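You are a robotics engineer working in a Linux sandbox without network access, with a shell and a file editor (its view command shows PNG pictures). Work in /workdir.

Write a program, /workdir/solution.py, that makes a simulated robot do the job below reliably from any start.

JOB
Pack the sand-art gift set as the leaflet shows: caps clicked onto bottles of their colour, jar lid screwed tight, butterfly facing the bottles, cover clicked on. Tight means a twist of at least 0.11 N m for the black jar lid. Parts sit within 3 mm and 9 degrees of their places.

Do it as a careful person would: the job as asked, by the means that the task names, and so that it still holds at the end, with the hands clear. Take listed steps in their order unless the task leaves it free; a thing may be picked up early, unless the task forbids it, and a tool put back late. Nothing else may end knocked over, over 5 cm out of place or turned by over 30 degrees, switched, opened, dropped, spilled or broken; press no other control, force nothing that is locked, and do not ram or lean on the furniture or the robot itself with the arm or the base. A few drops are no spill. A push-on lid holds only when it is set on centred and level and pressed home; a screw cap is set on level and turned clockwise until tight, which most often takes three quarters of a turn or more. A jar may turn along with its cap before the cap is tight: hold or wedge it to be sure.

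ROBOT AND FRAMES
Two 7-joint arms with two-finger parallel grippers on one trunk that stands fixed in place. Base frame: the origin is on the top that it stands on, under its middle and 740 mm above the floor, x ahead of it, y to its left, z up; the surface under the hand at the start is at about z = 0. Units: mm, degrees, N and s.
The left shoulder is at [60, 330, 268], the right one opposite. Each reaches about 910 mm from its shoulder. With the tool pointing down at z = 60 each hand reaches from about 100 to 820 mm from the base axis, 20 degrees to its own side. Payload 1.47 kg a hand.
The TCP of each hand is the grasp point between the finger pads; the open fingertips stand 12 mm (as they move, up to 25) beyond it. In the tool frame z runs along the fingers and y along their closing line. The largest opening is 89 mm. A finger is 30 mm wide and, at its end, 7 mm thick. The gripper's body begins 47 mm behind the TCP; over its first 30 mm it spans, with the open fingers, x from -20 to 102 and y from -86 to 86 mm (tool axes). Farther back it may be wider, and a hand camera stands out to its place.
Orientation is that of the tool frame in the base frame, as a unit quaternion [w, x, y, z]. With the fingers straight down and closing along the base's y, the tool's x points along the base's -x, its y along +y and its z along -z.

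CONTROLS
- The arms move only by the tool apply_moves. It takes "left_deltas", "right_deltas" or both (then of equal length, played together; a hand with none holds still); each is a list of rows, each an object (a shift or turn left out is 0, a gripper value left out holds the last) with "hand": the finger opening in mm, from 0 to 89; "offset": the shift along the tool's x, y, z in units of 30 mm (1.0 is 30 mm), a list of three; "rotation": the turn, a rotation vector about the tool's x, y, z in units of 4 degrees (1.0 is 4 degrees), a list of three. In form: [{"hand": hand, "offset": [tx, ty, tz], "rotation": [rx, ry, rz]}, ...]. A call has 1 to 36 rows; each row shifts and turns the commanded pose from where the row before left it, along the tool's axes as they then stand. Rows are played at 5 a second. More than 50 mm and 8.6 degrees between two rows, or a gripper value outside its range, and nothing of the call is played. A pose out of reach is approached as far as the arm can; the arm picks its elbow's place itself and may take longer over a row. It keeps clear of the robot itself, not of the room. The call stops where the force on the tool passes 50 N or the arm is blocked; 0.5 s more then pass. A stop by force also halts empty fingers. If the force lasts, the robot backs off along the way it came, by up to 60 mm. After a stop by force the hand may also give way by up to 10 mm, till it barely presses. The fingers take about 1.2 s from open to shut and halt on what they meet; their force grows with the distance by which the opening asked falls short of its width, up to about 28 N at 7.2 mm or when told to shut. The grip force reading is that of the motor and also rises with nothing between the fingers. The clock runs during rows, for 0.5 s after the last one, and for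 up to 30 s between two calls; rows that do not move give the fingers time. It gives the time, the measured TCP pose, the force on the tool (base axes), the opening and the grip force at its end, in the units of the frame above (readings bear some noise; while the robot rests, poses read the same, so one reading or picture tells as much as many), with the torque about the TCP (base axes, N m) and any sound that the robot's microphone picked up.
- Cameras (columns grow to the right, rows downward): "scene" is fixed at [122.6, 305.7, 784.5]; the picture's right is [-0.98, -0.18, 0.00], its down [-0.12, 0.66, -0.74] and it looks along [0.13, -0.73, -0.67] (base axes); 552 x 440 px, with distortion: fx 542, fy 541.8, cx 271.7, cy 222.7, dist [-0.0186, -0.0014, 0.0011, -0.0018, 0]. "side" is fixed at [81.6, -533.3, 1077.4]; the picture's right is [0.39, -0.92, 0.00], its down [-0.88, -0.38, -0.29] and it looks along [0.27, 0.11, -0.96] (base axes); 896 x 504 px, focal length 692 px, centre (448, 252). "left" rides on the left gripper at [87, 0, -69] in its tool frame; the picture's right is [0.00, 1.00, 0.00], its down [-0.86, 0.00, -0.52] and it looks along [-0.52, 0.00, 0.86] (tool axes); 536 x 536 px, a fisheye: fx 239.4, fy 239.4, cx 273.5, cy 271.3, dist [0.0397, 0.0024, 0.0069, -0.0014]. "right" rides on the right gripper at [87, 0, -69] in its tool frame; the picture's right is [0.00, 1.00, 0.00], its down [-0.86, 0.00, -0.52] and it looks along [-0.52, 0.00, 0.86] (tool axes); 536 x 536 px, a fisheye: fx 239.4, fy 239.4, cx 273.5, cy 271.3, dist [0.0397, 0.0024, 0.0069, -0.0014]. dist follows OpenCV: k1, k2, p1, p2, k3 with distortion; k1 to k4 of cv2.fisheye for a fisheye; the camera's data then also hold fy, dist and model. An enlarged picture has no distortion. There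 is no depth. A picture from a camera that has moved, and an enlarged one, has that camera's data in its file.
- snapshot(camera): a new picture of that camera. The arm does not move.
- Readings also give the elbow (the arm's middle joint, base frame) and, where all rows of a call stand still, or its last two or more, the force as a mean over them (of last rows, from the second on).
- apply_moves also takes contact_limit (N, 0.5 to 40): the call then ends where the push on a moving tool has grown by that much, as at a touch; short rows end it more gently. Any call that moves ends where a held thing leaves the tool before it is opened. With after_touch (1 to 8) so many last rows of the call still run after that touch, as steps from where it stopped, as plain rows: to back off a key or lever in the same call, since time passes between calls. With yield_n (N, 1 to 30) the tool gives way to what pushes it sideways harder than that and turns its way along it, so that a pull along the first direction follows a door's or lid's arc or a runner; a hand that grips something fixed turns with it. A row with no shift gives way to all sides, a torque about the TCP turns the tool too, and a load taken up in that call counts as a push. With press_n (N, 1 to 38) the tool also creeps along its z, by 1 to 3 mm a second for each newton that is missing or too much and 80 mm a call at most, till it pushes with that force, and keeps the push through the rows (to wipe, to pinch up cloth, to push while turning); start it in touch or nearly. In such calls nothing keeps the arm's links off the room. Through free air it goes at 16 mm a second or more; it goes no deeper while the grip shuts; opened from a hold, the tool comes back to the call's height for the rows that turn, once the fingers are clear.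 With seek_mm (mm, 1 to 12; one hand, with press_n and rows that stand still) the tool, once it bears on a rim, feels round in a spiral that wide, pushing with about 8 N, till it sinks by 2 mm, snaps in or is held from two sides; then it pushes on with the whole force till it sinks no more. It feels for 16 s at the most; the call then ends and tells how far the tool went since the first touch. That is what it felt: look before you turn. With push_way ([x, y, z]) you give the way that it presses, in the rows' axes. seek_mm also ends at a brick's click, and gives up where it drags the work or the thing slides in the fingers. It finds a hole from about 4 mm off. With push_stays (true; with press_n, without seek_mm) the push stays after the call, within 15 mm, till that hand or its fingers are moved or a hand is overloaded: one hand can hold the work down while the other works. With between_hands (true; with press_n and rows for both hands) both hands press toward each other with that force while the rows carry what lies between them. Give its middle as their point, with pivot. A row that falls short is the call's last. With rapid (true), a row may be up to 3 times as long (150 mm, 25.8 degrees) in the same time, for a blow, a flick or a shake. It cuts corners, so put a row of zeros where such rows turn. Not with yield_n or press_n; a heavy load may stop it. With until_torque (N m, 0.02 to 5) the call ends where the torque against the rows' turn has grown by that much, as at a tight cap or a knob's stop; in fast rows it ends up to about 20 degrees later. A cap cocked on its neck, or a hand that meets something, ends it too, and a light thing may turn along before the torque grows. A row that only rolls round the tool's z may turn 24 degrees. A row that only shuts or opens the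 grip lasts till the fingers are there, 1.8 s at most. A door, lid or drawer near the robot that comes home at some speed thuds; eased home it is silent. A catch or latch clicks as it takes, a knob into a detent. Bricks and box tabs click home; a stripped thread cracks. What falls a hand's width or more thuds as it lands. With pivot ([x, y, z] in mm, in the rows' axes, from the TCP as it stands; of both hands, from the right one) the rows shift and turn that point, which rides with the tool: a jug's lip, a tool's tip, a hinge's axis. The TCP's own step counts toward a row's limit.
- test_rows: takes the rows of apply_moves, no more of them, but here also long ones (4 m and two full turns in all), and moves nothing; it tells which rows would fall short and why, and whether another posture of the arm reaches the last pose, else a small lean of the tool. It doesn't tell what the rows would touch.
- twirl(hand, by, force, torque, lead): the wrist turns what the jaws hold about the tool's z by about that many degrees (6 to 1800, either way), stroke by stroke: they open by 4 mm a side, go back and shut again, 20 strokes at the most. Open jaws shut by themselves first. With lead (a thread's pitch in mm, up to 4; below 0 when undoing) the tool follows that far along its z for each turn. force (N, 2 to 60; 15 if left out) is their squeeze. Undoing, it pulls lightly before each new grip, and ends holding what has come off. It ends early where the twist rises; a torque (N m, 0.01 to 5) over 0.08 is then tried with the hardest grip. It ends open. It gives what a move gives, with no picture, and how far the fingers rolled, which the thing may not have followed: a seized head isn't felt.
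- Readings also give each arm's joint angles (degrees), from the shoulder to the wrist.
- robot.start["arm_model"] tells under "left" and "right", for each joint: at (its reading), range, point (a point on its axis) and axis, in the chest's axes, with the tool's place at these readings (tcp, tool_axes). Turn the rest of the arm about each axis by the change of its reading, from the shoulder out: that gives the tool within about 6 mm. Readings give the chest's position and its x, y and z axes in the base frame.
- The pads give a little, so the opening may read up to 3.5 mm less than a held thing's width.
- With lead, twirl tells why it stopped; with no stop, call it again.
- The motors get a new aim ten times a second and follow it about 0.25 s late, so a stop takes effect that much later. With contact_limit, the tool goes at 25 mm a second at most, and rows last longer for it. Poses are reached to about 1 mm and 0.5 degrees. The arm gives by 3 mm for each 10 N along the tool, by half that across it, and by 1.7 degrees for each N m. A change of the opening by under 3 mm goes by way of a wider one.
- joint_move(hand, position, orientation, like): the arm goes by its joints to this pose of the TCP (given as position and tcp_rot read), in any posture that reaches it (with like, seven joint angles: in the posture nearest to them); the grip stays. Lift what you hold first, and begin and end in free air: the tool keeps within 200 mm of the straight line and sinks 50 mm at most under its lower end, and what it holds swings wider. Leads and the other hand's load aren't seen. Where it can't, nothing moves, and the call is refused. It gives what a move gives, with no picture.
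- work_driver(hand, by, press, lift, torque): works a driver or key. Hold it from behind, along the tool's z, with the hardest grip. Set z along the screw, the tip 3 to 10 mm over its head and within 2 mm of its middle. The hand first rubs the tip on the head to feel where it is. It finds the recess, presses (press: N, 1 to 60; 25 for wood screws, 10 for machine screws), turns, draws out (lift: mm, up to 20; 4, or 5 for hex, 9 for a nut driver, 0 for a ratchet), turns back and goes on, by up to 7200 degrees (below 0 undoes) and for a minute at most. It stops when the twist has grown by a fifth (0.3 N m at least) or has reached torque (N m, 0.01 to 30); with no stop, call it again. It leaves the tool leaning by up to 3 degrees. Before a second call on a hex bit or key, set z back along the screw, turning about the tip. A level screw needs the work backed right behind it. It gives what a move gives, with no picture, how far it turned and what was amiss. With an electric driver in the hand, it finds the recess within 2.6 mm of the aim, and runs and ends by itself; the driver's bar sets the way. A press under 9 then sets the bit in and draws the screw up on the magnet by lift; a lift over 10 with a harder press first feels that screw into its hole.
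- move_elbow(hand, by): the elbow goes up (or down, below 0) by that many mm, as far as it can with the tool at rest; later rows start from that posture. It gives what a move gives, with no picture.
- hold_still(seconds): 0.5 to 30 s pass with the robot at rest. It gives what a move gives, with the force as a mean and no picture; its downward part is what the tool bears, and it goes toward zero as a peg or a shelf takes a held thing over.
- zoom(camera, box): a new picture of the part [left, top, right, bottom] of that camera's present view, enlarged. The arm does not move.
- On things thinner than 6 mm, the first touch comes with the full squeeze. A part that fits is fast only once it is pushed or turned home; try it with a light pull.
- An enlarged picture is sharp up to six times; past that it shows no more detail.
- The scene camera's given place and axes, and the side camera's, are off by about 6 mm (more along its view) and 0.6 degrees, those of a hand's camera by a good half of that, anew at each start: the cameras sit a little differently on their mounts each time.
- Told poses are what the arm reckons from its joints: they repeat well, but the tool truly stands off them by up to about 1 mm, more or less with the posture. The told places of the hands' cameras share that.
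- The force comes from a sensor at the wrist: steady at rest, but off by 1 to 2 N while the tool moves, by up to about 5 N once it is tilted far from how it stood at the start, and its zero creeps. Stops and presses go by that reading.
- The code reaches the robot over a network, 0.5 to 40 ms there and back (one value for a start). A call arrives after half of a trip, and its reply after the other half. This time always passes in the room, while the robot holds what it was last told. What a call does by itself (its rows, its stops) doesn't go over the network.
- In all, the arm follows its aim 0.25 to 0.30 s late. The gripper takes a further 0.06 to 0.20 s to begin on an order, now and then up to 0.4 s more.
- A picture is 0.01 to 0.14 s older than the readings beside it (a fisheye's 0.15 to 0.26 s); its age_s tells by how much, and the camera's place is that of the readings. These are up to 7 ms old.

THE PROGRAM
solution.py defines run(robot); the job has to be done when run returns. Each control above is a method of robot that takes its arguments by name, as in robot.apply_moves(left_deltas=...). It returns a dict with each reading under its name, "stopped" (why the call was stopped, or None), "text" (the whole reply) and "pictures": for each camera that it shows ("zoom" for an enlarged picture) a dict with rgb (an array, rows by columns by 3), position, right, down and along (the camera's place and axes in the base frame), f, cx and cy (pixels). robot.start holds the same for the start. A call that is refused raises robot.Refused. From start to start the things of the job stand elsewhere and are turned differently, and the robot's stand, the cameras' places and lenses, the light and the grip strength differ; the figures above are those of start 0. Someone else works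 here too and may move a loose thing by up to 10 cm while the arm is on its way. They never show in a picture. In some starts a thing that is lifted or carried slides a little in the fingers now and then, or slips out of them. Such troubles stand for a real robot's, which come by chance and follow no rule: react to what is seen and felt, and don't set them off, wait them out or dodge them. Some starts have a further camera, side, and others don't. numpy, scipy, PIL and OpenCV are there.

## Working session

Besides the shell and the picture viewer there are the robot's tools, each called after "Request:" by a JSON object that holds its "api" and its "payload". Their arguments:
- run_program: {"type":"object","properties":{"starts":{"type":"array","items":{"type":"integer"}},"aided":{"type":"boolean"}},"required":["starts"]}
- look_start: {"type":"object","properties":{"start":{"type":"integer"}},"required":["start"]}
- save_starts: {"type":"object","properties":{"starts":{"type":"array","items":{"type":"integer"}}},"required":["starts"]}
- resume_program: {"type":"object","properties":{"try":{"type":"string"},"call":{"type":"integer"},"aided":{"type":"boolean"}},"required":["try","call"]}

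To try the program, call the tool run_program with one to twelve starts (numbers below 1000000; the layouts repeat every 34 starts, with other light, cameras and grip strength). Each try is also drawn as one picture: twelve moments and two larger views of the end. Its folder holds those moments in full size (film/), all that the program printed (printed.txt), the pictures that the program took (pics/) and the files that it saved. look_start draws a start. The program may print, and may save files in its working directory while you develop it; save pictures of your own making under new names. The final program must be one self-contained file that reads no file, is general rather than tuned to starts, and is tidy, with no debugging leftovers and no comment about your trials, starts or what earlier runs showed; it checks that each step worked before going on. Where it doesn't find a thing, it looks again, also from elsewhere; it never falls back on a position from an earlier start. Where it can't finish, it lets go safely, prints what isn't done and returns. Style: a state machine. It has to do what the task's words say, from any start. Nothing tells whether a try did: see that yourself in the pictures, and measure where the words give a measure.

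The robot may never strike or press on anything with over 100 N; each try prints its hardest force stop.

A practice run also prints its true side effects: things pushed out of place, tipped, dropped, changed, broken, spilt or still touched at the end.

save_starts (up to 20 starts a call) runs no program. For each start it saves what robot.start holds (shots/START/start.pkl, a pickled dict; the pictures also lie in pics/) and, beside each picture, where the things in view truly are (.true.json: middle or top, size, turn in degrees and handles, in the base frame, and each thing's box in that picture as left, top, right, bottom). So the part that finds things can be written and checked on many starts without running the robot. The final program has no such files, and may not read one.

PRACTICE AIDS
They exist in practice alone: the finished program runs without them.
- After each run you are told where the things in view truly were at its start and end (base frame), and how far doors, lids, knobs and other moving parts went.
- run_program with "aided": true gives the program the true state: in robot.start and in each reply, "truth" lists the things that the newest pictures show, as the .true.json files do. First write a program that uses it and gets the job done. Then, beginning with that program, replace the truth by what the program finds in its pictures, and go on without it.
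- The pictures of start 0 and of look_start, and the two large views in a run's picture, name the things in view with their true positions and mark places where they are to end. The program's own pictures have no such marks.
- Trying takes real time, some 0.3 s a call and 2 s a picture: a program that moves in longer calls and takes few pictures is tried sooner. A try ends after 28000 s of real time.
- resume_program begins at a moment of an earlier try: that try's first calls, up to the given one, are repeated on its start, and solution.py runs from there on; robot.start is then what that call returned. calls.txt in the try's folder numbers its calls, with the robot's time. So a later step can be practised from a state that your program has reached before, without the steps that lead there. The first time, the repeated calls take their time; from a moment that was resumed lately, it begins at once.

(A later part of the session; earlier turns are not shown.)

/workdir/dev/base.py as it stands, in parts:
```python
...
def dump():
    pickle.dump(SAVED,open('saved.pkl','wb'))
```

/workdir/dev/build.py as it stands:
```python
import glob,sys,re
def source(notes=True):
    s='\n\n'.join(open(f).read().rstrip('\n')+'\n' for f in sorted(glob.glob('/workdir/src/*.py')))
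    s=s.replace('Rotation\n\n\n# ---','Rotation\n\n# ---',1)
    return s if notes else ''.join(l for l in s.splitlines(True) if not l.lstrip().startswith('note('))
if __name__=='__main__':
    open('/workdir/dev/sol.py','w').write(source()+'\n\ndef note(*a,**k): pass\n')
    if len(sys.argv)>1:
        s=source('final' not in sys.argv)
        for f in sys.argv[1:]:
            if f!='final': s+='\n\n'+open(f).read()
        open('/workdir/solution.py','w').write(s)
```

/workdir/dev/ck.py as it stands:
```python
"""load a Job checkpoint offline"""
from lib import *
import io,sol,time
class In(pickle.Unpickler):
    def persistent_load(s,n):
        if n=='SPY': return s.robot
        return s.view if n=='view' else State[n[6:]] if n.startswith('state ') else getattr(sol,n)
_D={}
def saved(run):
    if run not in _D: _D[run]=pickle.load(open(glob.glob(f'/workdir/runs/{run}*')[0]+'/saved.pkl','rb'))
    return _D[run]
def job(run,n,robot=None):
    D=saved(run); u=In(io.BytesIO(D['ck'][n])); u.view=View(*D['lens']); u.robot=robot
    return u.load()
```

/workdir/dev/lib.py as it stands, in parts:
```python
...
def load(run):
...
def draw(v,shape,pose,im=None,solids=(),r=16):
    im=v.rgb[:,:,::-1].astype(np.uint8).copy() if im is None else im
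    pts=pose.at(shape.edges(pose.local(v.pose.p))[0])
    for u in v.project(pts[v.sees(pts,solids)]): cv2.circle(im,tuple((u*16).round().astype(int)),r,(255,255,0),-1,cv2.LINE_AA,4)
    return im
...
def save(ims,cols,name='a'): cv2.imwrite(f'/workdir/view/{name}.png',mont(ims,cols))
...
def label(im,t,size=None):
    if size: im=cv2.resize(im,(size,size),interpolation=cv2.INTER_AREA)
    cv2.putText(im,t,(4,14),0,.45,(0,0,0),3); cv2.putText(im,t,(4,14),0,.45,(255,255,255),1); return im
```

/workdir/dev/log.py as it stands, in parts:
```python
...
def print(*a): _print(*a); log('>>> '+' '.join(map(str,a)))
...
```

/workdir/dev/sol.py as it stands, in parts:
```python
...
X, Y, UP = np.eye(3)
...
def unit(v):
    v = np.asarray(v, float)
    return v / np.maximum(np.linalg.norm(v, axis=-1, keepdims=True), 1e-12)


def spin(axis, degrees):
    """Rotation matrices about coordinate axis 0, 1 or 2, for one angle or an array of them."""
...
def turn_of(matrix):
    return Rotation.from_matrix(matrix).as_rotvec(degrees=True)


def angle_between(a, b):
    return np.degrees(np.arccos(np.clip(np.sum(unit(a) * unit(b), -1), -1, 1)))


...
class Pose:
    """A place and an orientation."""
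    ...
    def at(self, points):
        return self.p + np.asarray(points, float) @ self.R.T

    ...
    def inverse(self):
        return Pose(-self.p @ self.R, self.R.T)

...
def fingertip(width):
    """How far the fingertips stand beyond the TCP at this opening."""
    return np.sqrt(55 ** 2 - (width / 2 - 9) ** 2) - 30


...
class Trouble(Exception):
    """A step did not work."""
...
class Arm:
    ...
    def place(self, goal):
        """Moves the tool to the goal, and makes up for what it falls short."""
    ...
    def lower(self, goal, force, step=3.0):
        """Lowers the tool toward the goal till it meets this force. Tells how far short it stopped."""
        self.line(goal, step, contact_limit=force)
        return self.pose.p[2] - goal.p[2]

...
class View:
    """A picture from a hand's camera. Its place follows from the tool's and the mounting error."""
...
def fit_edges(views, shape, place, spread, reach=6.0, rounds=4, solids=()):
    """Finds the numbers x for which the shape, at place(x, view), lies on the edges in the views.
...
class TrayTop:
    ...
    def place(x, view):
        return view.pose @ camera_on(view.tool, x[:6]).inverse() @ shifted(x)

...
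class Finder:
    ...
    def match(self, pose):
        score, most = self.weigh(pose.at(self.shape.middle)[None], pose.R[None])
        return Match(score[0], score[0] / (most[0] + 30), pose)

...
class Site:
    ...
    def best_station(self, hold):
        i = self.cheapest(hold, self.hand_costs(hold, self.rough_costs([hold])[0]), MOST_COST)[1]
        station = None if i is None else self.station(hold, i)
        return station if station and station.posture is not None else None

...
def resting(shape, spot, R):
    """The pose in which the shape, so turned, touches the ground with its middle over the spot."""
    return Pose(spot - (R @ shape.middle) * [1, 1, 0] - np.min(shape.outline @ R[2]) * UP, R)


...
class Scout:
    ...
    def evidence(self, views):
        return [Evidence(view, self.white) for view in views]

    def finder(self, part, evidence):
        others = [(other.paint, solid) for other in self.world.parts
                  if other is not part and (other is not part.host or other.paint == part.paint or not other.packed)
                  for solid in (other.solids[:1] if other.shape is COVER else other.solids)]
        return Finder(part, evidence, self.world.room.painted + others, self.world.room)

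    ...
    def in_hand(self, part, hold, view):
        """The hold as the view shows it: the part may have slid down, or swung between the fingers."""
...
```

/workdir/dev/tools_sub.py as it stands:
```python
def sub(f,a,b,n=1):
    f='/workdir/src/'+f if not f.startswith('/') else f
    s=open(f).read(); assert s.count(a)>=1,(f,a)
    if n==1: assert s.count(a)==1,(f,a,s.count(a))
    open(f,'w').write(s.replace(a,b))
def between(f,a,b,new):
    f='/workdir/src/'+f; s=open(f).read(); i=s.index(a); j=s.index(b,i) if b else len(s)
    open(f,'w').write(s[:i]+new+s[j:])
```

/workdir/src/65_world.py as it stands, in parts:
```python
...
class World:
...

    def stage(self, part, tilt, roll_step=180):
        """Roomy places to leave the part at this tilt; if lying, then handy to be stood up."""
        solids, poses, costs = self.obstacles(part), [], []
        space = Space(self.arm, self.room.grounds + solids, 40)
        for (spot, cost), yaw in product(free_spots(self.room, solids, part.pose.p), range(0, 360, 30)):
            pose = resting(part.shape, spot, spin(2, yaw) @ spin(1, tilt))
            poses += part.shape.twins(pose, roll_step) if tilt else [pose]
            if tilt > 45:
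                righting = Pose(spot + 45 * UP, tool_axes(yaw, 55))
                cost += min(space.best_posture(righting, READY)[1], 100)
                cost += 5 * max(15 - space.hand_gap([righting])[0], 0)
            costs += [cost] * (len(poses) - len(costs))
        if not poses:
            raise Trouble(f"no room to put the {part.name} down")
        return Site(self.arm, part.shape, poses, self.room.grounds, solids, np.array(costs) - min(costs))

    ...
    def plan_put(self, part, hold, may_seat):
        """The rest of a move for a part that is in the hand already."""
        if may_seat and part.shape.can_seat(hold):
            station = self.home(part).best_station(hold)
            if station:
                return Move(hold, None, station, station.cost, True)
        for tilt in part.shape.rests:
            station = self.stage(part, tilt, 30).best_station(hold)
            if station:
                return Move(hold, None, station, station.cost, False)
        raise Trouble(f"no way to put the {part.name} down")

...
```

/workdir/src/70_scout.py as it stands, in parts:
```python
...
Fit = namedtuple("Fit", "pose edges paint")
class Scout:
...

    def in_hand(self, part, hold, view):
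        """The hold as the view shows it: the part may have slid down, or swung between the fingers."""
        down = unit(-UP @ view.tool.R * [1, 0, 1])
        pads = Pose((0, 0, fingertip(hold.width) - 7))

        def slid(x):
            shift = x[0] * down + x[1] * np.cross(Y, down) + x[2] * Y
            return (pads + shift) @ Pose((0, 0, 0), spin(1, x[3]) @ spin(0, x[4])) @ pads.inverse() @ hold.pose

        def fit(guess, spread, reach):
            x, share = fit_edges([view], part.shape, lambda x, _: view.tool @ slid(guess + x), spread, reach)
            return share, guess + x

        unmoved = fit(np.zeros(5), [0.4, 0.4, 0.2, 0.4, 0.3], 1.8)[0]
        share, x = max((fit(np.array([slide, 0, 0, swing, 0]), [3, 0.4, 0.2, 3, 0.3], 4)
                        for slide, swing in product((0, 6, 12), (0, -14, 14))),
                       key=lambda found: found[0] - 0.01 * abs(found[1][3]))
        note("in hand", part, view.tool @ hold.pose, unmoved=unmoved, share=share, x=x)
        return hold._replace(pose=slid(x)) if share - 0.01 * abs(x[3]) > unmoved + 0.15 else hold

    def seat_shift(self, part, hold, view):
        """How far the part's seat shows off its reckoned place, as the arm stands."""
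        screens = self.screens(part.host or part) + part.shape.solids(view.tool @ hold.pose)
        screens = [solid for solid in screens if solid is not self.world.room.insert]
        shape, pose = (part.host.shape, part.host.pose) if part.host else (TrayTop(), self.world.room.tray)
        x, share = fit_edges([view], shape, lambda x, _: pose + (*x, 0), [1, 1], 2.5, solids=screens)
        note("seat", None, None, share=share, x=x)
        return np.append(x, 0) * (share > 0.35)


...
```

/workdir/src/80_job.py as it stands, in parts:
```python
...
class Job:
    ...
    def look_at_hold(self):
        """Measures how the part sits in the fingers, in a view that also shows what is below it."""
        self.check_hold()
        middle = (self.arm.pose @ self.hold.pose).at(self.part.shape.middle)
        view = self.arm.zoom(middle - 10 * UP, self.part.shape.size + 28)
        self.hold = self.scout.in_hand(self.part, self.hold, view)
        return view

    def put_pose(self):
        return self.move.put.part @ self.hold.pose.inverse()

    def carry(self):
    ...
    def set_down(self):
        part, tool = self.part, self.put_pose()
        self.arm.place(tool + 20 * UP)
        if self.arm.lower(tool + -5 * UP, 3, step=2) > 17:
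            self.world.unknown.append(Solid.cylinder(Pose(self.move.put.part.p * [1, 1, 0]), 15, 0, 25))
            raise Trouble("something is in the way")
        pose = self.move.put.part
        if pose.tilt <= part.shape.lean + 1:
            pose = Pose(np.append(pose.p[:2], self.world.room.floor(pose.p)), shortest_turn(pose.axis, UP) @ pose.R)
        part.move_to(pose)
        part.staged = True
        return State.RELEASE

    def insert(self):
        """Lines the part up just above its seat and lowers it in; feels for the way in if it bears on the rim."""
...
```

```bash
cd /workdir/dev; cat > hl.py <<'EOF'
from ck import *
import sol
def cases(f=lambda C:True):
    for C in pickle.load(open('inhands.pkl','rb')):
        if not f(C): continue
        u=In(io.BytesIO(C['ck'])); u.view=View(*C['lens']); u.robot=None; J=u.load()
        s=C['shots'][0]
        yield C,J,J.part,View(dict(s['pic'],rgb=cv2.imdecode(s['pic']['rgb'],1)),s['p'],s['width'],J.arm.mount_error)
def err(C,part,pose):
    t=C['t']
    if not t: return None
    return pose.at(part.shape.middle)-t['centre'], pose.tilt, t['tilt']
EOF
cat > t16.py <<'EOF'
from hl import *
import sys,time
rows=[]
k=int(sys.argv[1]); n=0
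last={}
def note(tag,part,pose,**kw): last.update(kw)
sol.note=note
for C,J,part,v in cases():
    n+=1
    if n%2!=k: continue
    if J.hold is None: continue
    t=time.time(); h=J.scout.in_hand(part,J.hold,v); dt=time.time()-t
    e0=err(C,part,v.tool@J.hold.pose); e1=err(C,part,v.tool@h.pose) if h else None
    paint=J.scout.finder(part,J.scout.evidence([v])).match(v.tool@(h or J.hold).pose).share
    rows.append(dict(run=C['run'],i=C['i'],tag=C['tag'],e0=e0,e1=e1,changed=h is not J.hold,dt=dt,paint=paint,**last))
pickle.dump(rows,open(f'ih{k}.pkl','wb'))
EOF
cat > t17.py <<'EOF'
import pickle,numpy as np
np.set_printoptions(precision=1,suppress=True,linewidth=200)
R=sorted(pickle.load(open('ih0.pkl','rb'))+pickle.load(open('ih1.pkl','rb')),key=lambda r:(r['run'],r['i']))
print(len(R),'mean time',np.mean([r['dt'] for r in R]))
for r in R:
    bad=lambda e:e is not None and (np.linalg.norm(e[0])>2.2 or abs(e[1]-e[2])>4)
    if r['changed'] or bad(r['e0']) or bad(r['e1']) or max(r['share'],r['unmoved'])<0.5 or r['paint']<0.2:
        f=lambda e:'None' if e is None else f'{e[0]} {e[1]:.0f}/{e[2]:.0f}'
        print(r['run'][-3:],r['i'],r['tag'],f(r['e0']),'->',f(r['e1']) if r['changed'] else 'same',f"u{r['unmoved']:.2f} s{r['share']:.2f} p{r['paint']:.2f}",r['x'])
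EOF
(python3 t16.py 0 & python3 t16.py 1; wait); python3 t17.py
```

```text
499 mean time 0.11377747789891306
170 36 CARRY yellow bottle [-2.2 -1.2 -0.4] 90/90 -> same u0.78 s0.79 p0.89 [ 0.5  0.7  0.1  0.9 -0. ]
170 138 INSERT brush [-1.  -1.   0.6] 0/1 -> same u0.85 s0.85 p0.12 [-1.  -0.2 -0.1 -0.5  0.4]
179 32 CARRY green bottle [ 0.4 -0.2 11.2] 0/0 -> [ 0.4 -0.1  0.2] 0/0 u0.51 s0.94 p0.60 [11.  -0.1 -0.  -0.  -0.3]
179 108 CARRY pink cap [ 0.1 -2.5  0.2] 0/0 -> same u0.72 s0.81 p0.89 [-0.7  0.2  0.  -7.4 -0. ]
180 23 CARRY red bottle [-0.5 -0.4 -0. ] 0/1 -> same u0.82 s0.84 p-0.05 [0.9 0.5 0.3 1.3 0.1]
180 24 INSERT red bottle [-0.4 -0.3  0.1] 0/1 -> same u0.89 s0.90 p-0.04 [ 0.2  0.2  0.2 -0.9  0.5]
180 130 INSERT funnel [-0.1  0.2 -4.6] 0/1 -> same u0.79 s0.83 p0.72 [-5.3  0.1  0.1 -1.2  0.1]
181 21 INSERT red bottle [-2.  -0.9  0.8] 0/0 -> same u0.81 s0.83 p0.78 [ 0.4  0.  -0.6  0.9 -0.1]
181 93 CARRY blue cap [-2.5  1.9 -0. ] 90/92 -> same u0.73 s0.76 p0.73 [-1.1  0.   0.2  1.6 -0.1]
181 111 INSERT pink cap [-0.4 -0.6  2.1] 0/0 -> same u0.81 s0.85 p0.86 [-0.   0.1 -0.7  1.6 -0.2]
181 117 CARRY jar [-2.5  0.2  0. ] 0/0 -> same u0.79 s0.82 p0.66 [-0.4  0.1 -0.5  2.9  0.2]
181 118 INSERT jar [-2.8  0.3  0.5] 0/0 -> same u0.78 s0.80 p0.51 [-0.4  0.1 -0.6  3.1  0.2]
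181 124 CARRY lid [-2.4 -0.9 -9.8] 0/31 -> same u0.29 s0.38 p0.14 [-1.  -0.1 -0.1  5.5  0.1]
181 125 INSERT lid [-1.9 -0.3 -9.5] 0/31 -> same u0.43 s0.44 p0.58 [-0.7  0.   0.   3.  -0. ]
181 132 CARRY funnel [-1.9 -1.2  1.5] 0/1 -> same u0.80 s0.82 p0.86 [-0.3  0.3 -0.8  1.3 -0.6]
181 153 CARRY card [-1.1 -2.3 -0.1] 0/0 -> same u0.80 s0.82 p0.96 [ 3.2 -0.1 -0.9  0.8 -0.6]
181 159 CARRY card [-0.2 -1.9 -1.2] 0/1 -> same u0.88 s0.89 p0.96 [-2.7 -1.8 -0.8 -0.5 -0.4]
210 25 CARRY red bottle [ 0.8 -1.7 -0.5] 0/0 -> same u0.78 s0.78 p-0.02 [-0.2  0.8 -0.2  0.3 -0. ]
210 26 INSERT red bottle [ 0.4 -1.4 -0.6] 0/0 -> same u0.85 s0.85 p0.01 [ 0.1  0.9 -0.2  0.2  0. ]
213 71 CARRY green cap [-0.1 -1.1  2.6] 0/1 -> same u0.83 s0.83 p0.81 [ 2.5  0.6  0.1 -1.   0. ]
213 72 INSERT green cap [-0.4 -1.3  2. ] 0/1 -> [-0.3 -0.9 -0.7] 1/1 u0.61 s0.82 p0.87 [ 2.6  0.5  0.1 -0.9 -0. ]
213 171 INSERT tube [ 0.7  0.1 -0. ] 0/1 -> same u0.63 s0.65 p-0.06 [-1.5 -0.1 -0.1 -1.8  0.1]
220 128 CARRY brush [-0.4 -0.2 -3.1] 0/0 -> [-0.5 -0.3  0.4] 1/0 u0.67 s0.93 p0.86 [-3.5 -0.1 -0.1 -0.9  0.2]
221 53 CARRY red bottle [0.1 0.5 0.4] 0/1 -> same u0.76 s0.76 p-0.07 [0.3 0.1 0.6 0.5 0.1]
221 54 INSERT red bottle [ 0.2  0.6 -0. ] 0/1 -> same u0.77 s0.77 p-0.06 [0.3 0.1 0.5 0.3 0.2]
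221 74 CARRY blue bottle [0.1 1.8 3.3] 0/1 -> [ 0.6  1.6 -0.3] 1/1 u0.37 s0.84 p0.74 [ 3.6 -0.   0.5 -0.4 -0.4]
221 147 CARRY funnel [ 1.6 -0.2  1.6] 0/2 -> same u0.89 s0.90 p0.70 [ 1.4 -0.4  0.5 -1.4  0.1]
221 148 INSERT funnel [ 1.4 -0.4  1.7] 0/2 -> same u0.86 s0.87 p0.30 [ 1.4 -0.3  0.5 -1.5  0.1]
222 18 CARRY red bottle [ 1.3 -1.8  0.5] 0/0 -> same u0.92 s0.93 p0.65 [ 0.1 -0.3  0.4 -0.4  0.3]
222 19 INSERT red bottle [ 1.4 -2.   1.1] 0/0 -> same u0.90 s0.90 p0.63 [ 0.2 -0.3  0.4 -0.3  0.3]
222 109 CARRY lid [ 1.1 -1.7  1.1] 0/1 -> same u0.96 s0.95 p0.90 [ 1.3 -0.2  0.3  0.  -0.3]
222 145 CARRY card [ 1.1 -2.1  0.2] 0/0 -> same u0.86 s0.87 p0.96 [ 3.7 -0.   0.3  0.4 -0.1]
222 146 INSERT card [ 1.  -2.1 -0.4] 0/0 -> same u0.87 s0.88 p0.96 [ 3.7 -0.   0.2  0.4 -0. ]
232 27 CARRY yellow bottle [1.9 3.6 8.3] 90/124 -> [ 1.9  3.7 12.9] 91/124 u0.46 s0.91 p0.73 [-4.9 -0.1  0.1  0.9 -0. ]
234 140 CARRY card [-0.2  0.8  4.5] 0/0 -> [-0.  -0.1 -0.9] 1/0 u0.78 s0.94 p0.96 [ 5.3 -0.6  0.2 -0.8  0. ]
237 107 CARRY pink cap [ -1.4  -3.2 -45. ] 0/3 -> same u0.26 s0.27 p-0.89 [-0.8  0.   0.   0.9  0. ]
237 108 INSERT pink cap [ -1.1  -3.  -45.6] 0/3 -> same u0.32 s0.34 p-0.85 [-0.2  0.1  0.   2.4  0. ]
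237 123 CARRY pink cap [-1.   0.6 10.3] 0/180 -> same u0.82 s0.85 p0.68 [-1.5  0.3  0.1  0.7  0. ]
237 124 INSERT pink cap [-1.2  1.5  9.7] 0/180 -> same u0.77 s0.82 p0.69 [-1.6  0.3  0.   0.6  0. ]
237 125 CARRY pink cap [-1.9  0.2  9.5] 0/180 -> same u0.73 s0.81 p0.83 [-1.5  0.3  0.1  0.9 -0. ]
237 208 CARRY card [ 0.   1.2 10.9] 0/0 -> [-0.   1.2 -1.1] 0/0 u0.49 s0.71 p0.97 [12.  -0.1 -0.   0.3 -0.1]
```

```bash
cd /workdir/dev; cat > t18.py <<'EOF'
from hl import *
import sys
want=[('232',27),('181',124),('181',125),('237',107),('237',123),('180',130),('220',128)]
ims=[]
for C,J,part,v in cases(lambda C:(C['run'][-3:],C['i']) in want):
    hold=J.hold
    down = unit(-UP @ v.tool.R * [1, 0, 1]); pads = Pose((0, 0, fingertip(hold.width) - 7))
    def slid(x):
        shift = x[0] * down + x[1] * np.cross(Y, down) + x[2] * Y
        return (pads + shift) @ Pose((0, 0, 0), spin(1, x[3]) @ spin(0, x[4])) @ pads.inverse() @ hold.pose
    res=[]
    F=J.scout.finder(part,J.scout.evidence([v]))
    for slide,swing in product((-6,0,6,12),(0,-14,14,-35,35,-60,60)):
        g=np.array([slide,0,0,swing,0.])
        x,share=fit_edges([v],part.shape,lambda x,_: v.tool@slid(g+x),[3,0.4+abs(swing)/15,0.2,3+abs(swing)/8,0.3],4)
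        res.append((share,g+x,F.match(v.tool@slid(g+x)).share))
    res.sort(key=lambda r:-r[0])
    print(C['run'],C['i'],C['tag'],C['t'] and C['t']['tilt'],'hold',hold.pose.p,angle_between(hold.pose.axis,-UP))
    for s,x,p in res[:6]: print('   ',round(s,2),x,round(p,2),err(C,part,v.tool@slid(x)))
    ims.append(label(draw(v,part.shape,v.tool@slid(res[0][1])),C['run'][-3:]+' '+str(C['i']),400))
save(ims,4)
EOF
python3 t18.py
```

```text
036_start180 130 INSERT funnel 1 hold [ 0.    0.   48.39] 0.0
    0.83 [-5.39  0.16  0.12 -1.32  0.13] 0.85 (array([-0.11,  0.11,  0.8 ]), 1.3545963250744364, 1)
    0.83 [-5.26  0.08  0.11 -1.24  0.13] 0.85 (array([-0.16,  0.07,  0.68]), 1.2810985468269978, 1)
    0.8 [-3.94  0.07  0.1   1.45  0.1 ] 0.79 (array([ 0.14,  0.39, -0.64]), 1.448314164390062, 1)
    0.8 [-4.19  0.27  0.1   1.39  0.1 ] 0.79 (array([ 0.27,  0.52, -0.39]), 1.393212756274335, 1)
    0.61 [ -5.46  -4.44   0.13 -36.49   0.05] 0.94 (array([-7.18, -7.  ,  2.74]), 36.50810293419957, 1)
    0.52 [ -7.31  -3.4    0.11 -52.66   0.04] 0.77 (array([-7.79, -7.61,  6.46]), 52.68089799690136, 1)
036_start181 124 CARRY lid 31 hold [13.9   0.   27.58] 9.999999999999975
    0.9 [ 1.9  -4.06  0.15 35.76  0.35] 0.84 (array([-4.49, -1.56, -3.46]), 35.736069392907254, 31)
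    0.83 [-3.08 -2.1   0.12 30.62  0.72] 0.84 (array([-2.57, -0.96,  0.29]), 30.601321941839032, 31)
    0.61 [-0.28  3.75 -0.02 64.51  0.03] 0.17 (array([0.81, 0.04, 5.15]), 64.4827570323546, 31)
    0.59 [ 1.05  1.92  0.07 52.51  0.31] 0.22 (array([ 0.35, -0.17,  1.28]), 52.484380615011595, 31)
    0.51 [-3.96  0.22  0.07 58.82 -0.06] 0.02 (array([-1.9 , -0.77,  7.67]), 58.79397138622165, 31)
    0.47 [ 1.55  0.63  0.01 16.9  -0.02] -0.09 (array([-0.31, -0.34, -7.59]), 16.878386116455594, 31)
036_start181 125 INSERT lid 31 hold [13.9   0.   27.58] 9.999999999999975
    0.83 [-2.53 -2.69  0.07 30.64  0.77] 0.85 (array([-2.65, -0.46,  0.05]), 30.611820064678437, 31)
    0.81 [-2.92 -2.23  0.12 30.66  0.72] 0.84 (array([-2.19, -0.39,  0.45]), 30.635822620785977, 31)
    0.62 [-0.48  3.86 -0.05 64.35 -0.04] 0.2 (array([1.42, 0.7 , 5.62]), 64.31276713267256, 31)
    0.59 [ 0.94  1.9   0.02 54.14  0.32] 0.14 (array([0.67, 0.44, 2.06]), 54.10475180686634, 31)
    0.51 [  5.94   0.63  -0.1  -12.88   0.01] 0.46 (array([ -3.09,  -0.53, -17.89]), 12.916578512429558, 31)
    0.51 [  6.39   0.19  -0.12 -13.44   0.01] 0.47 (array([ -3.62,  -0.66, -18.43]), 13.471290701011403, 31)
037_start220 128 CARRY brush 0 hold [ 0.    0.   52.99] 0.0
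    0.93 [-3.5  -0.12 -0.06 -0.92  0.18] 0.86 (array([-0.55, -0.26,  0.41]), 0.7746476072829251, 0)
    0.93 [-3.65 -0.01 -0.06 -0.99  0.18] 0.86 (array([-0.49, -0.17,  0.56]), 0.8459448564852262, 0)
    0.91 [-3.88  0.17 -0.06 -1.34  0.17] 0.86 (array([-0.4 , -0.  ,  0.79]), 1.1935792395752771, 0)
    0.86 [ 4.41 -0.82 -0.12 -8.57  0.24] 0.41 (array([-0.93, -0.85, -7.5 ]), 8.424944975512684, 0)
    0.86 [ 3.73 -0.29 -0.11 -8.79  0.24] 0.41 (array([-0.65, -0.39, -6.82]), 8.642786068185169, 0)
    0.8 [-2.17 -0.85 -0.06  1.74  0.08] 0.81 (array([-0.91, -0.89, -0.93]), 1.8954015826013646, 0)
037_start232 27 CARRY yellow bottle 124 hold [ 7.52  0.   16.04] 110.0
    1.0 [-4.04 -1.28  0.1  14.79 -0.01] 0.74 (array([2.03, 4.02, 7.52]), 104.78833167096403, 124)
    1.0 [-3.92 -1.5   0.12 14.37 -0.  ] 0.74 (array([2.15, 4.25, 7.54]), 104.36973925434877, 124)
    0.99 [-4.38 -0.16  0.05 -9.72 -0.01] 0.75 (array([ 1.9 ,  3.66, 15.84]), 80.28180666817603, 124)
    0.97 [ -3.91  -0.65   0.06 -11.49  -0.01] 0.75 (array([ 2.1 ,  4.02, 15.94]), 78.51228897998386, 124)
    0.96 [-5.01 -0.    0.13  0.99 -0.01] 0.74 (array([ 1.8 ,  3.65, 12.94]), 90.99035954362938, 124)
    0.91 [-4.95 -0.07  0.11  0.9  -0.01] 0.73 (array([ 1.85,  3.71, 12.91]), 90.9034812272762, 124)
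037_start237 107 CARRY pink cap 3 hold [ 0.    0.   26.46] 0.0
    0.44 [  1.54   2.48   0.05 -34.88  -0.03] -0.87 (array([ -0.17,   1.44, -47.22]), 34.761670884502244, 3)
    0.4 [ -0.34   2.28   0.09 -66.8    0.02] -0.88 (array([  0.18,   2.58, -47.04]), 66.68261515773636, 3)
    0.39 [  4.91  -1.53   0.09 -66.08   0.04] -0.88 (array([ -0.81,  -1.12, -52.24]), 65.96259370496192, 3)
    0.36 [  5.01  -0.45   0.05 -39.68   0.02] -0.87 (array([ -0.86,  -1.14, -50.89]), 39.5612145870244, 3)
    0.34 [ 2.32  1.58  0.11 64.54  0.01] -0.85 (array([ -1.86,  -5.14, -49.57]), 64.65443126018782, 3)
    0.33 [ -7.68   7.53   0.02 -50.88   0.  ] -0.86 (array([  1.34,   7.11, -38.75]), 50.768121061489836, 3)
037_start237 123 CARRY pink cap 180 hold [-6.    0.   27.96] 0.0
    0.87 [-2.69  1.44  0.05  0.42  0.01] 0.7 (array([-0.35, -0.63, 12.9 ]), 0.2870426828170905, 180)
    0.87 [-2.32  1.1   0.05  0.33  0.01] 0.71 (array([-0.52, -0.34, 12.54]), 0.20510870306287243, 180)
    0.87 [-1.64  0.4   0.06  0.73  0.01] 0.71 (array([-0.88,  0.28, 11.81]), 0.5792343930851949, 180)
    0.86 [ -7.89   1.88  -0.04 -44.51   0.02] 0.53 (array([ 1.7 , -3.99, 21.62]), 44.66521736985698, 180)
    0.85 [-1.53  0.32  0.05  0.7   0.01] 0.72 (array([-0.93,  0.36, 11.71]), 0.5508301907065483, 180)
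    0.84 [-1.42  0.23  0.05  0.67  0.01] 0.72 (array([-0.97,  0.43, 11.61]), 0.5224636910775373, 180)
```

View /workdir/view/a.png

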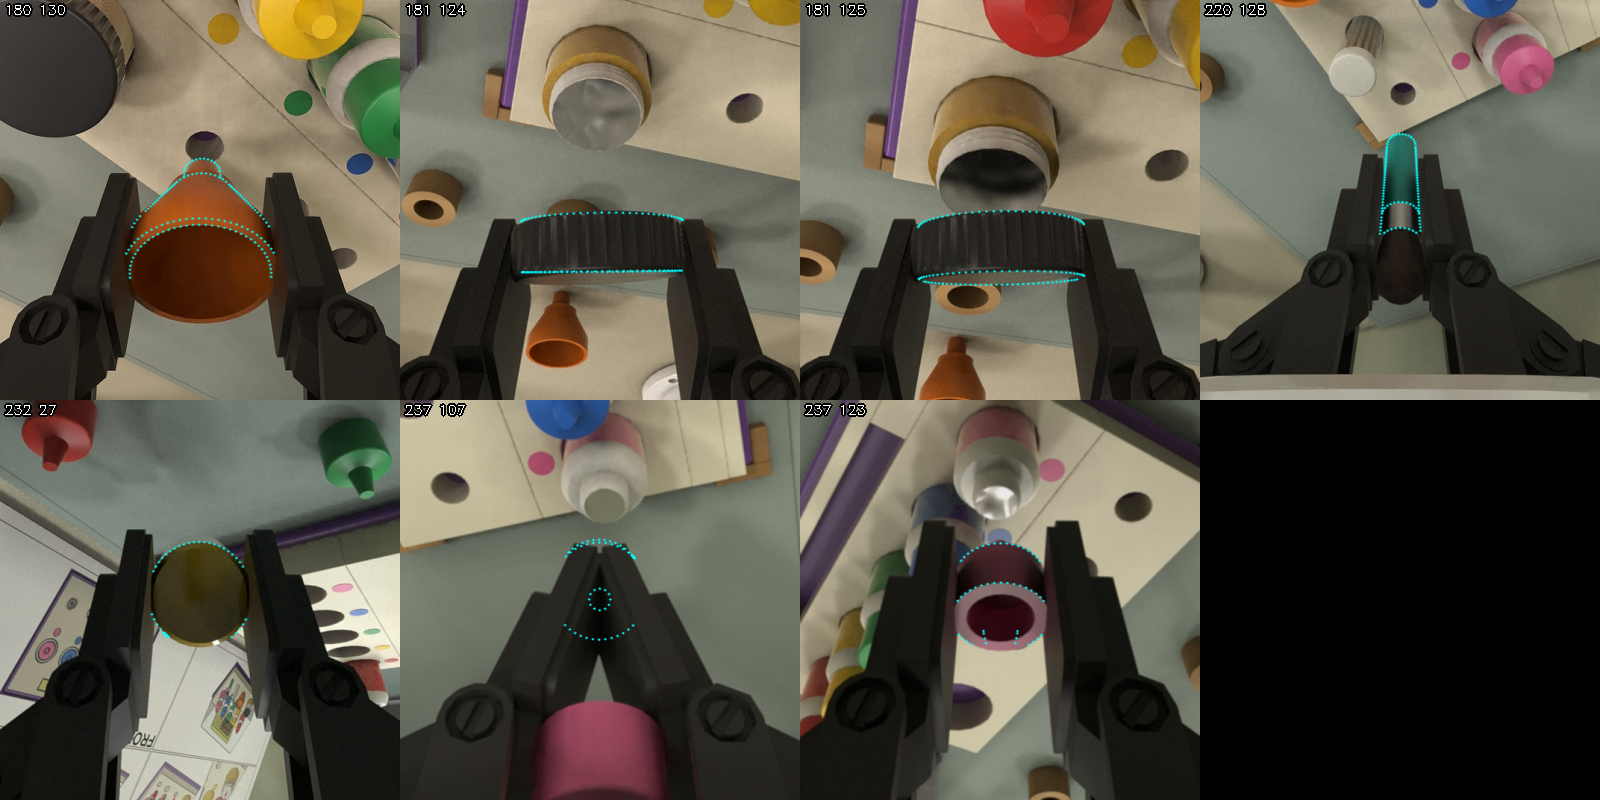

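```bash
cd /workdir/dev; cat > /tmp/ed.py <<'EOF'
import sys; sys.path.insert(0,'/workdir/dev')
from tools_sub import *
between('70_scout.py','    def in_hand(','    def seat_shift(','''    def in_hand(self, part, hold, view):
        """The hold as the view shows it: the part may have slid, or swung between the fingers. None if it is not there."""
        down = unit(-UP @ view.tool.R * [1, 0, 1])
        pads, finder = Pose((0, 0, fingertip(hold.width) - 7)), self.finder(part, self.evidence([view]))

        def slid(x):
            shift = x[0] * down + x[1] * np.cross(Y, down) + x[2] * Y
            return (pads + shift) @ Pose((0, 0, 0), spin(1, x[3]) @ spin(0, x[4])) @ pads.inverse() @ hold.pose

        def fit(slide, swing, spread, reach):
            guess = np.array([slide, 0, 0, swing, 0])
            x, edges = fit_edges([view], part.shape, lambda x, _: view.tool @ slid(guess + x), spread, reach)
            pose = slid(guess + x)
            return Fit(pose, edges - 0.22 * np.tanh(abs(swing + x[3]) / 22), finder.match(view.tool @ pose).share)

        unmoved = fit(0, 0, [0.4, 0.4, 0.2, 0.4, 0.3], 1.8)
        best = max((fit(slide, swing, [3, 0.4 + abs(swing) / 15, 0.2, 3 + abs(swing) / 8, 0.3], 4)
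                    for slide, swing in product((0, 6, 12), (0, -14, 14, -35, 35, -60, 60))),
                   key=lambda f: f.edges + 0.3 * f.paint)
        note("in hand", part, view.tool @ hold.pose, unmoved=unmoved.edges, share=best.edges, paint=best.paint, x=np.append((hold.pose.inverse() @ best.pose).p, turn_of(hold.pose.R.T @ best.pose.R)))
        if best.edges < 0.45 and best.paint < -0.4:
            return None
        return hold._replace(pose=best.pose) if best.edges > unmoved.edges + 0.15 else hold

''')
sub('80_job.py','''        self.hold = self.scout.in_hand(self.part, self.hold, view)
        return view
''','''        hold = self.scout.in_hand(self.part, self.hold, view)
        if hold is None and self.move.seats:
            raise Trouble("it does not show between the fingers")
        self.hold = hold or self.hold
        return view
''')
sub('80_job.py','''        part, tool = self.part, self.put_pose()
        self.arm.place(tool + 20 * UP)
        if self.arm.lower(tool + -5 * UP, 3, step=2) > 17:
''','''        """Lowers the part till it touches. The first time that this comes early, another place is tried."""
        part, tool = self.part, self.put_pose()
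        self.arm.place(tool + 36 * UP)
        if self.arm.lower(tool + -5 * UP, 3, step=2) > 17 and not self.world.unknown:
''')
sub('65_world.py','''    def stage(self, part, tilt, roll_step=180):''','''    def stage(self, part, tilt, roll_step=180, rise=0):''')
sub('65_world.py','''            pose = resting(part.shape, spot, spin(2, yaw) @ spin(1, tilt))''','''            pose = resting(part.shape, spot + rise * UP, spin(2, yaw) @ spin(1, tilt))''')
sub('65_world.py','''        for tilt in part.shape.rests:
            station = self.stage(part, tilt, 30).best_station(hold)''','''        for rise, tilt in product((0, 6, 12), (*part.shape.rests, angle_between(hold.pose.axis, -UP))):
            station = self.stage(part, tilt, 30, rise).best_station(hold)''')
EOF
python3 /tmp/ed.py; cd /workdir; python3 dev/build.py; cd dev; sed -i 's/rows.append(dict(run=C\[.run.\],i=C\[.i.\],tag=C\[.tag.\],e0=e0,e1=e1,changed=h is not J.hold,dt=dt,paint=paint,\*\*last))/rows.append(dict(run=C["run"],i=C["i"],tag=C["tag"],e0=e0,e1=e1,changed=h is not J.hold,dt=dt,**last))/' t16.py; (python3 t16.py 0 & python3 t16.py 1; wait); python3 t17.py | grep -v 'same u0\.[6-9]'; grep -n "unknown" ../src/*.py
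```

```text
499 mean time 0.35512162162689026
179 32 CARRY green bottle [ 0.4 -0.2 11.2] 0/0 -> [ 0.4 -0.2  0.3] 0/0 u0.51 s0.94 p0.60 [  0.1   0.2 -11.    0.3  -0.1   0.1]
181 124 CARRY lid [-2.4 -0.9 -9.8] 0/31 -> [-4.5 -1.6 -3.5] 36/31 u0.29 s0.69 p0.84 [-1.3  0.1  7.5 -0.3 35.8  0. ]
181 125 INSERT lid [-1.9 -0.3 -9.5] 0/31 -> [-2.7 -0.5  0.1] 31/31 u0.43 s0.64 p0.85 [-2.3 -0.1 10.4 -0.8 30.6  0.1]
213 72 INSERT green cap [-0.4 -1.3  2. ] 0/1 -> [-0.3  0.2  0. ] 0/1 u0.61 s0.83 p0.87 [-1.4  0.1 -2.   0.  -0.6  0. ]
220 128 CARRY brush [-0.4 -0.2 -3.1] 0/0 -> [-0.5 -0.3  0.4] 1/0 u0.66 s0.92 p0.86 [ 0.7 -0.2  3.5 -0.2 -0.9 -0. ]
221 74 CARRY blue bottle [0.1 1.8 3.3] 0/1 -> [ 0.6  1.6 -0.3] 1/1 u0.37 s0.84 p0.74 [ 0.2  0.7 -3.6  0.4 -0.4  0.1]
232 27 CARRY yellow bottle [1.9 3.6 8.3] 90/124 -> [ 1.9  3.7 12.9] 91/124 u0.46 s0.90 p0.73 [-5.1  0.1  0.1 -0.   0.9  0. ]
234 140 CARRY card [-0.2  0.8  4.5] 0/0 -> [ 0.  -0.5 -1.6] 1/0 u0.78 s0.94 p0.96 [ 0.2 -1.7 -6.1 -0.6  0.  -0. ]
237 107 CARRY pink cap [ -1.4  -3.2 -45. ] 0/3 -> None u0.26 s0.27 p-0.88 [-0.1  0.   0.8 -0.   0.9  0. ]
237 108 INSERT pink cap [ -1.1  -3.  -45.6] 0/3 -> None u0.32 s0.44 p-0.82 [  2.5  -0.    0.2  -0.  -38.   -0. ]
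237 206 CARRY card [-0.4 -1.4 -0.4] 0/0 -> [-0.4  0.4  0.9] 6/0 u0.66 s0.86 p0.97 [ 0.  -1.9  1.5 -5.7 -0.  -0. ]
237 208 CARRY card [ 0.   1.2 10.9] 0/0 -> [3.7 7.5 8.2] 13/0 u0.49 s0.73 p0.97 [ -0.  -15.5  -1.9 -12.4  -0.   -0. ]
../src/65_world.py:48:        self.unknown = [room.work_area]
../src/65_world.py:53:        return self.room.furniture + parts + self.unknown + self.idle_arm.solids()
../src/70_scout.py:53:            self.world.unknown = [room.work_area]
../src/70_scout.py:63:        self.world.unknown = []
../src/80_job.py:197:        if self.arm.lower(tool + -5 * UP, 3, step=2) > 17 and not self.world.unknown:
../src/80_job.py:198:            self.world.unknown.append(Solid.cylinder(Pose(self.move.put.part.p * [1, 1, 0]), 15, 0, 25))
```

```bash
cd /workdir; for r in runs/03[67]_*; do echo == $r; awk '/\] (INSERT|RELEASE|CHECK|INSPECT|CHOOSE|RECOVER) /{p=($0 ~ /(INSERT|CHECK) card/)} p&&!/^\[/' $r/log.txt | cut -c1-230 | grep -v "in hand"; done
```

```text
== runs/036_start170
  seat share=0.35 x=[0.55 0.24]
  insert err[ 0.  -1.3 -0.4] tilt 0/0 short=0.02 force=[-0.2  0.2  1.4] sounds=
  refit err[-0.4 -1.4 -0.7] tilt 0/0 edges=0.77 paint=0.97 shift=[ 0.54  0.24 -0.3 ]
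  packed err[-0.9 -1.6 -0.4] tilt 0/0 
== runs/036_start179
== runs/036_start180
  seat share=0.75 x=[1.29 0.42]
  insert err[-0.3 -0.8 -0.8] tilt 0/0 short=0.09 force=[-0.1 -0.4  1.7] sounds=
  refit err[-0.6 -0.4 -2.2] tilt 0/0 edges=0.99 paint=0.97 shift=[ 1.39  0.61 -1.23]
  packed err[-1.9 -1.  -0.9] tilt 0/0 
== runs/036_start181
  seat share=0.65 x=[-0.31  0.62]
  insert err[-1.1 -1.8  0.1] tilt 1/1 short=15.32 force=[-0.1 -0.7  0.6] sounds=
    !! apply_moves stopped: stopped in row 5 (right hand): it sank and bears again, or is held from two sides; the commanded pose is now the measured one
  seek err[-0.6 -2.5 -0.6] tilt 6/8 short=6.92 text=stopped in row 5 (right hand): it sank and bears again, or is held from two sides; the commanded pose is now the measured one
  refit err[-1.6 -3.7 -3.3] tilt 1/8 edges=0.91 paint=0.97 shift=[0.22 0.22 4.97]
  seat share=0.48 x=[0.79 1.53]
  insert err[-0.7 -1.2 -1.1] tilt 0/1 short=13.15 force=[-0.1 -0.3  0.9] sounds=
  seek err[-0.2 -2.6 -3.5] tilt 1/8 short=4.75 text=None
  refit err[-0.1 -0.1 -1.9] tilt 2/8 edges=0.86 paint=0.97 shift=[ 1.67 -1.2   5.33]
  seat share=0.51 x=[1.05 1.59]
  insert err[-1.   0.1 -0.4] tilt 0/1 short=-0.15 force=[-0.3 -0.2  1.9] sounds=
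  refit err[-0.6  0.1 -0. ] tilt 2/0 edges=0.94 paint=0.97 shift=[ 1.15 -0.02  0.23]
  packed err[-1.8  0.1 -0.3] tilt 0/0 
== runs/036_start184
  seat share=0.71 x=[0.7  0.72]
  insert err[-0.3 -0.8 -0.3] tilt 0/0 short=15.39 force=[ 0.5 -0.5  1.2] sounds=
    !! apply_moves stopped: stopped in row 5 (right hand): it sank and bears again, or is held from two sides; the commanded pose is now the measured one
  seek err[-0.3 -1.4 -1.6] tilt 6/8 short=6.89 text=stopped in row 5 (right hand): it sank and bears again, or is held from two sides; the commanded pose is now the measured one
  refit err[-0.3 -1.9 -4.4] tilt 4/8 edges=0.95 paint=0.97 shift=[0.94 1.   4.31]
  seat share=0.71 x=[0.93 0.81]
  insert err[-0.9 -0.2 -0.6] tilt 0/0 short=15.09 force=[ 0.7  0.1 -0.1] sounds=
    !! apply_moves stopped: stopped in row 5 (right hand): it sank and bears again, or is held from two sides; the commanded pose is now the measured one
  seek err[-0.6  0.5 -0.5] tilt 1/2 short=0.19 text=stopped in row 5 (right hand): it sank and bears again, or is held from two sides; the commanded pose is now the measured one
  refit err[-0.2 -0.4 -0.9] tilt 0/0 edges=0.95 paint=0.97 shift=[ 1.06 -1.45 -0.18]
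  packed err[-1.2  1.1 -0.7] tilt 0/0 
== runs/036_start202
  seat share=0.49 x=[0.78 0.68]
  insert err[ 0.2 -0.  -0.2] tilt 0/0 short=0.55 force=[-0.1  0.   1.1] sounds=
  refit err[ 0.5 -0.3 -1.8] tilt 0/0 edges=0.92 paint=0.97 shift=[ 0.97  0.48 -1.08]
  packed err[-0.4 -0.8 -0.7] tilt 0/0 
== runs/037_start210
  seat share=0.38 x=[0.77 0.58]
  insert err[ 0.3 -1.5  0.2] tilt 0/0 short=16.50 force=[ 0.1 -0.3  0.9] sounds=
    !! apply_moves stopped: stopped in row 5 (right hand): it sank and bears again, or is held from two sides; the commanded pose is now the measured one
  seek err[-0.2 -1.9  0.2] tilt 0/0 short=0.50 text=stopped in row 5 (right hand): it sank and bears again, or is held from two sides; the commanded pose is now the measured one
  refit err[ 0.1 -1.5 -1.7] tilt 0/0 edges=0.92 paint=0.97 shift=[-0.29 -0.05 -1.34]
  packed err[ 0.4 -1.5 -0.3] tilt 0/0 
== runs/037_start213
  seat share=0.32 x=[0.99 0.88]
  insert err[-0.4  0.9 -0. ] tilt 0/0 short=15.55 force=[0.  0.3 0. ] sounds=
  seek err[-0.5  0.3  0.3] tilt 1/1 short=-0.15 text=None
  refit err[-0.9  0.1 -2.1] tilt 0/0 edges=0.82 paint=0.97 shift=[ 1.54  0.11 -1.46]
  packed err[-2.4 -0.1 -0.6] tilt 0/0 
== runs/037_start220
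  seat share=0.53 x=[1.03 0.36]
  insert err[-0.5 -0.8 -0.6] tilt 0/0 short=0.23 force=[-0.2 -0.1  1.4] sounds=
  refit err[-0.4 -0.7 -2.6] tilt 0/0 edges=0.97 paint=0.97 shift=[ 1.67  0.47 -1.78]
== runs/037_start221
  seat share=0.48 x=[ 1.15 -0.47]
  insert err[ 0.2  0.  -0.6] tilt 0/0 short=-0.01 force=[-0.1  0.   1.2] sounds=
  refit err[ 0.1  1.  -2.4] tilt 1/0 edges=0.93 paint=0.97 shift=[ 1.62  0.2  -1.74]
== runs/037_start222
  seat share=0.58 x=[1.   0.35]
  insert err[ 0.9 -2.  -0.3] tilt 0/0 short=0.13 force=[-0.3 -0.3  1.4] sounds=
  refit err[ 1.4 -2.2 -2.1] tilt 0/0 edges=0.95 paint=0.97 shift=[ 1.88  0.57 -1.73]
== runs/037_start232
== runs/037_start234
  seat share=0.65 x=[1.14 0.76]
  insert err[-0.9 -0.6 -0.8] tilt 0/0 short=-0.31 force=[0.2 0.2 0.8] sounds=
  refit err[-0.2 -1.4 -1.7] tilt 0/0 edges=0.96 paint=0.96 shift=[ 1.12 -0.23 -1.16]
  packed err[-1.3 -1.2 -0.5] tilt 0/0 
== runs/037_start237
  seat share=0.26 x=[0.78 0.1 ]
  insert err[-0.3 -0.8  6.2] tilt 0/0 short=21.72 force=[ 0.1 -0.4  1.1] sounds=
    !! apply_moves stopped: stopped in row 5 (right hand): it sank and bears again, or is held from two sides; the commanded pose is now the measured one
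  seek err[ 0.2 -2.   4.7] tilt 8/8 short=12.32 text=stopped in row 5 (right hand): it sank and bears again, or is held from two sides; the commanded pose is now the measured one
>>> INSERT, card: it does not go in
  seat share=0.29 x=[0.58 0.79]
  insert err[-0.4  1.  -0.6] tilt 0/1 short=14.95 force=[ 0.   0.1 -0.1] sounds=
    !! apply_moves stopped: stopped in row 5 (right hand): it sank and bears again, or is held from two sides; the commanded pose is now the measured one
  seek err[-0.5  2.  -1.1] tilt 3/8 short=6.45 text=stopped in row 5 (right hand): it sank and bears again, or is held from two sides; the commanded pose is now the measured one
  refit err[-0.3 -0.4 -2.6] tilt 2/8 edges=0.68 paint=0.97 shift=[0.63 0.61 4.93]
  seat share=0.34 x=[0.76 0.4 ]
  insert err[ 0.1 -0.3  0. ] tilt 0/0 short=15.62 force=[-0.1 -0.3  1.1] sounds=
    !! apply_moves stopped: stopped in row 5 (right hand): it sank and bears again, or is held from two sides; the commanded pose is now the measured one
  seek err[ 0.4  0.2 -1.2] tilt 0/0 short=-0.58 text=stopped in row 5 (right hand): it sank and bears again, or is held from two sides; the commanded pose is now the measured one
  refit err[-0.9  0.2 -0.9] tilt 1/0 edges=0.74 paint=0.96 shift=[ 1.04  0.19 -0.32]
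  packed err[-1.9  0.  -0.6] tilt 0/0 
```

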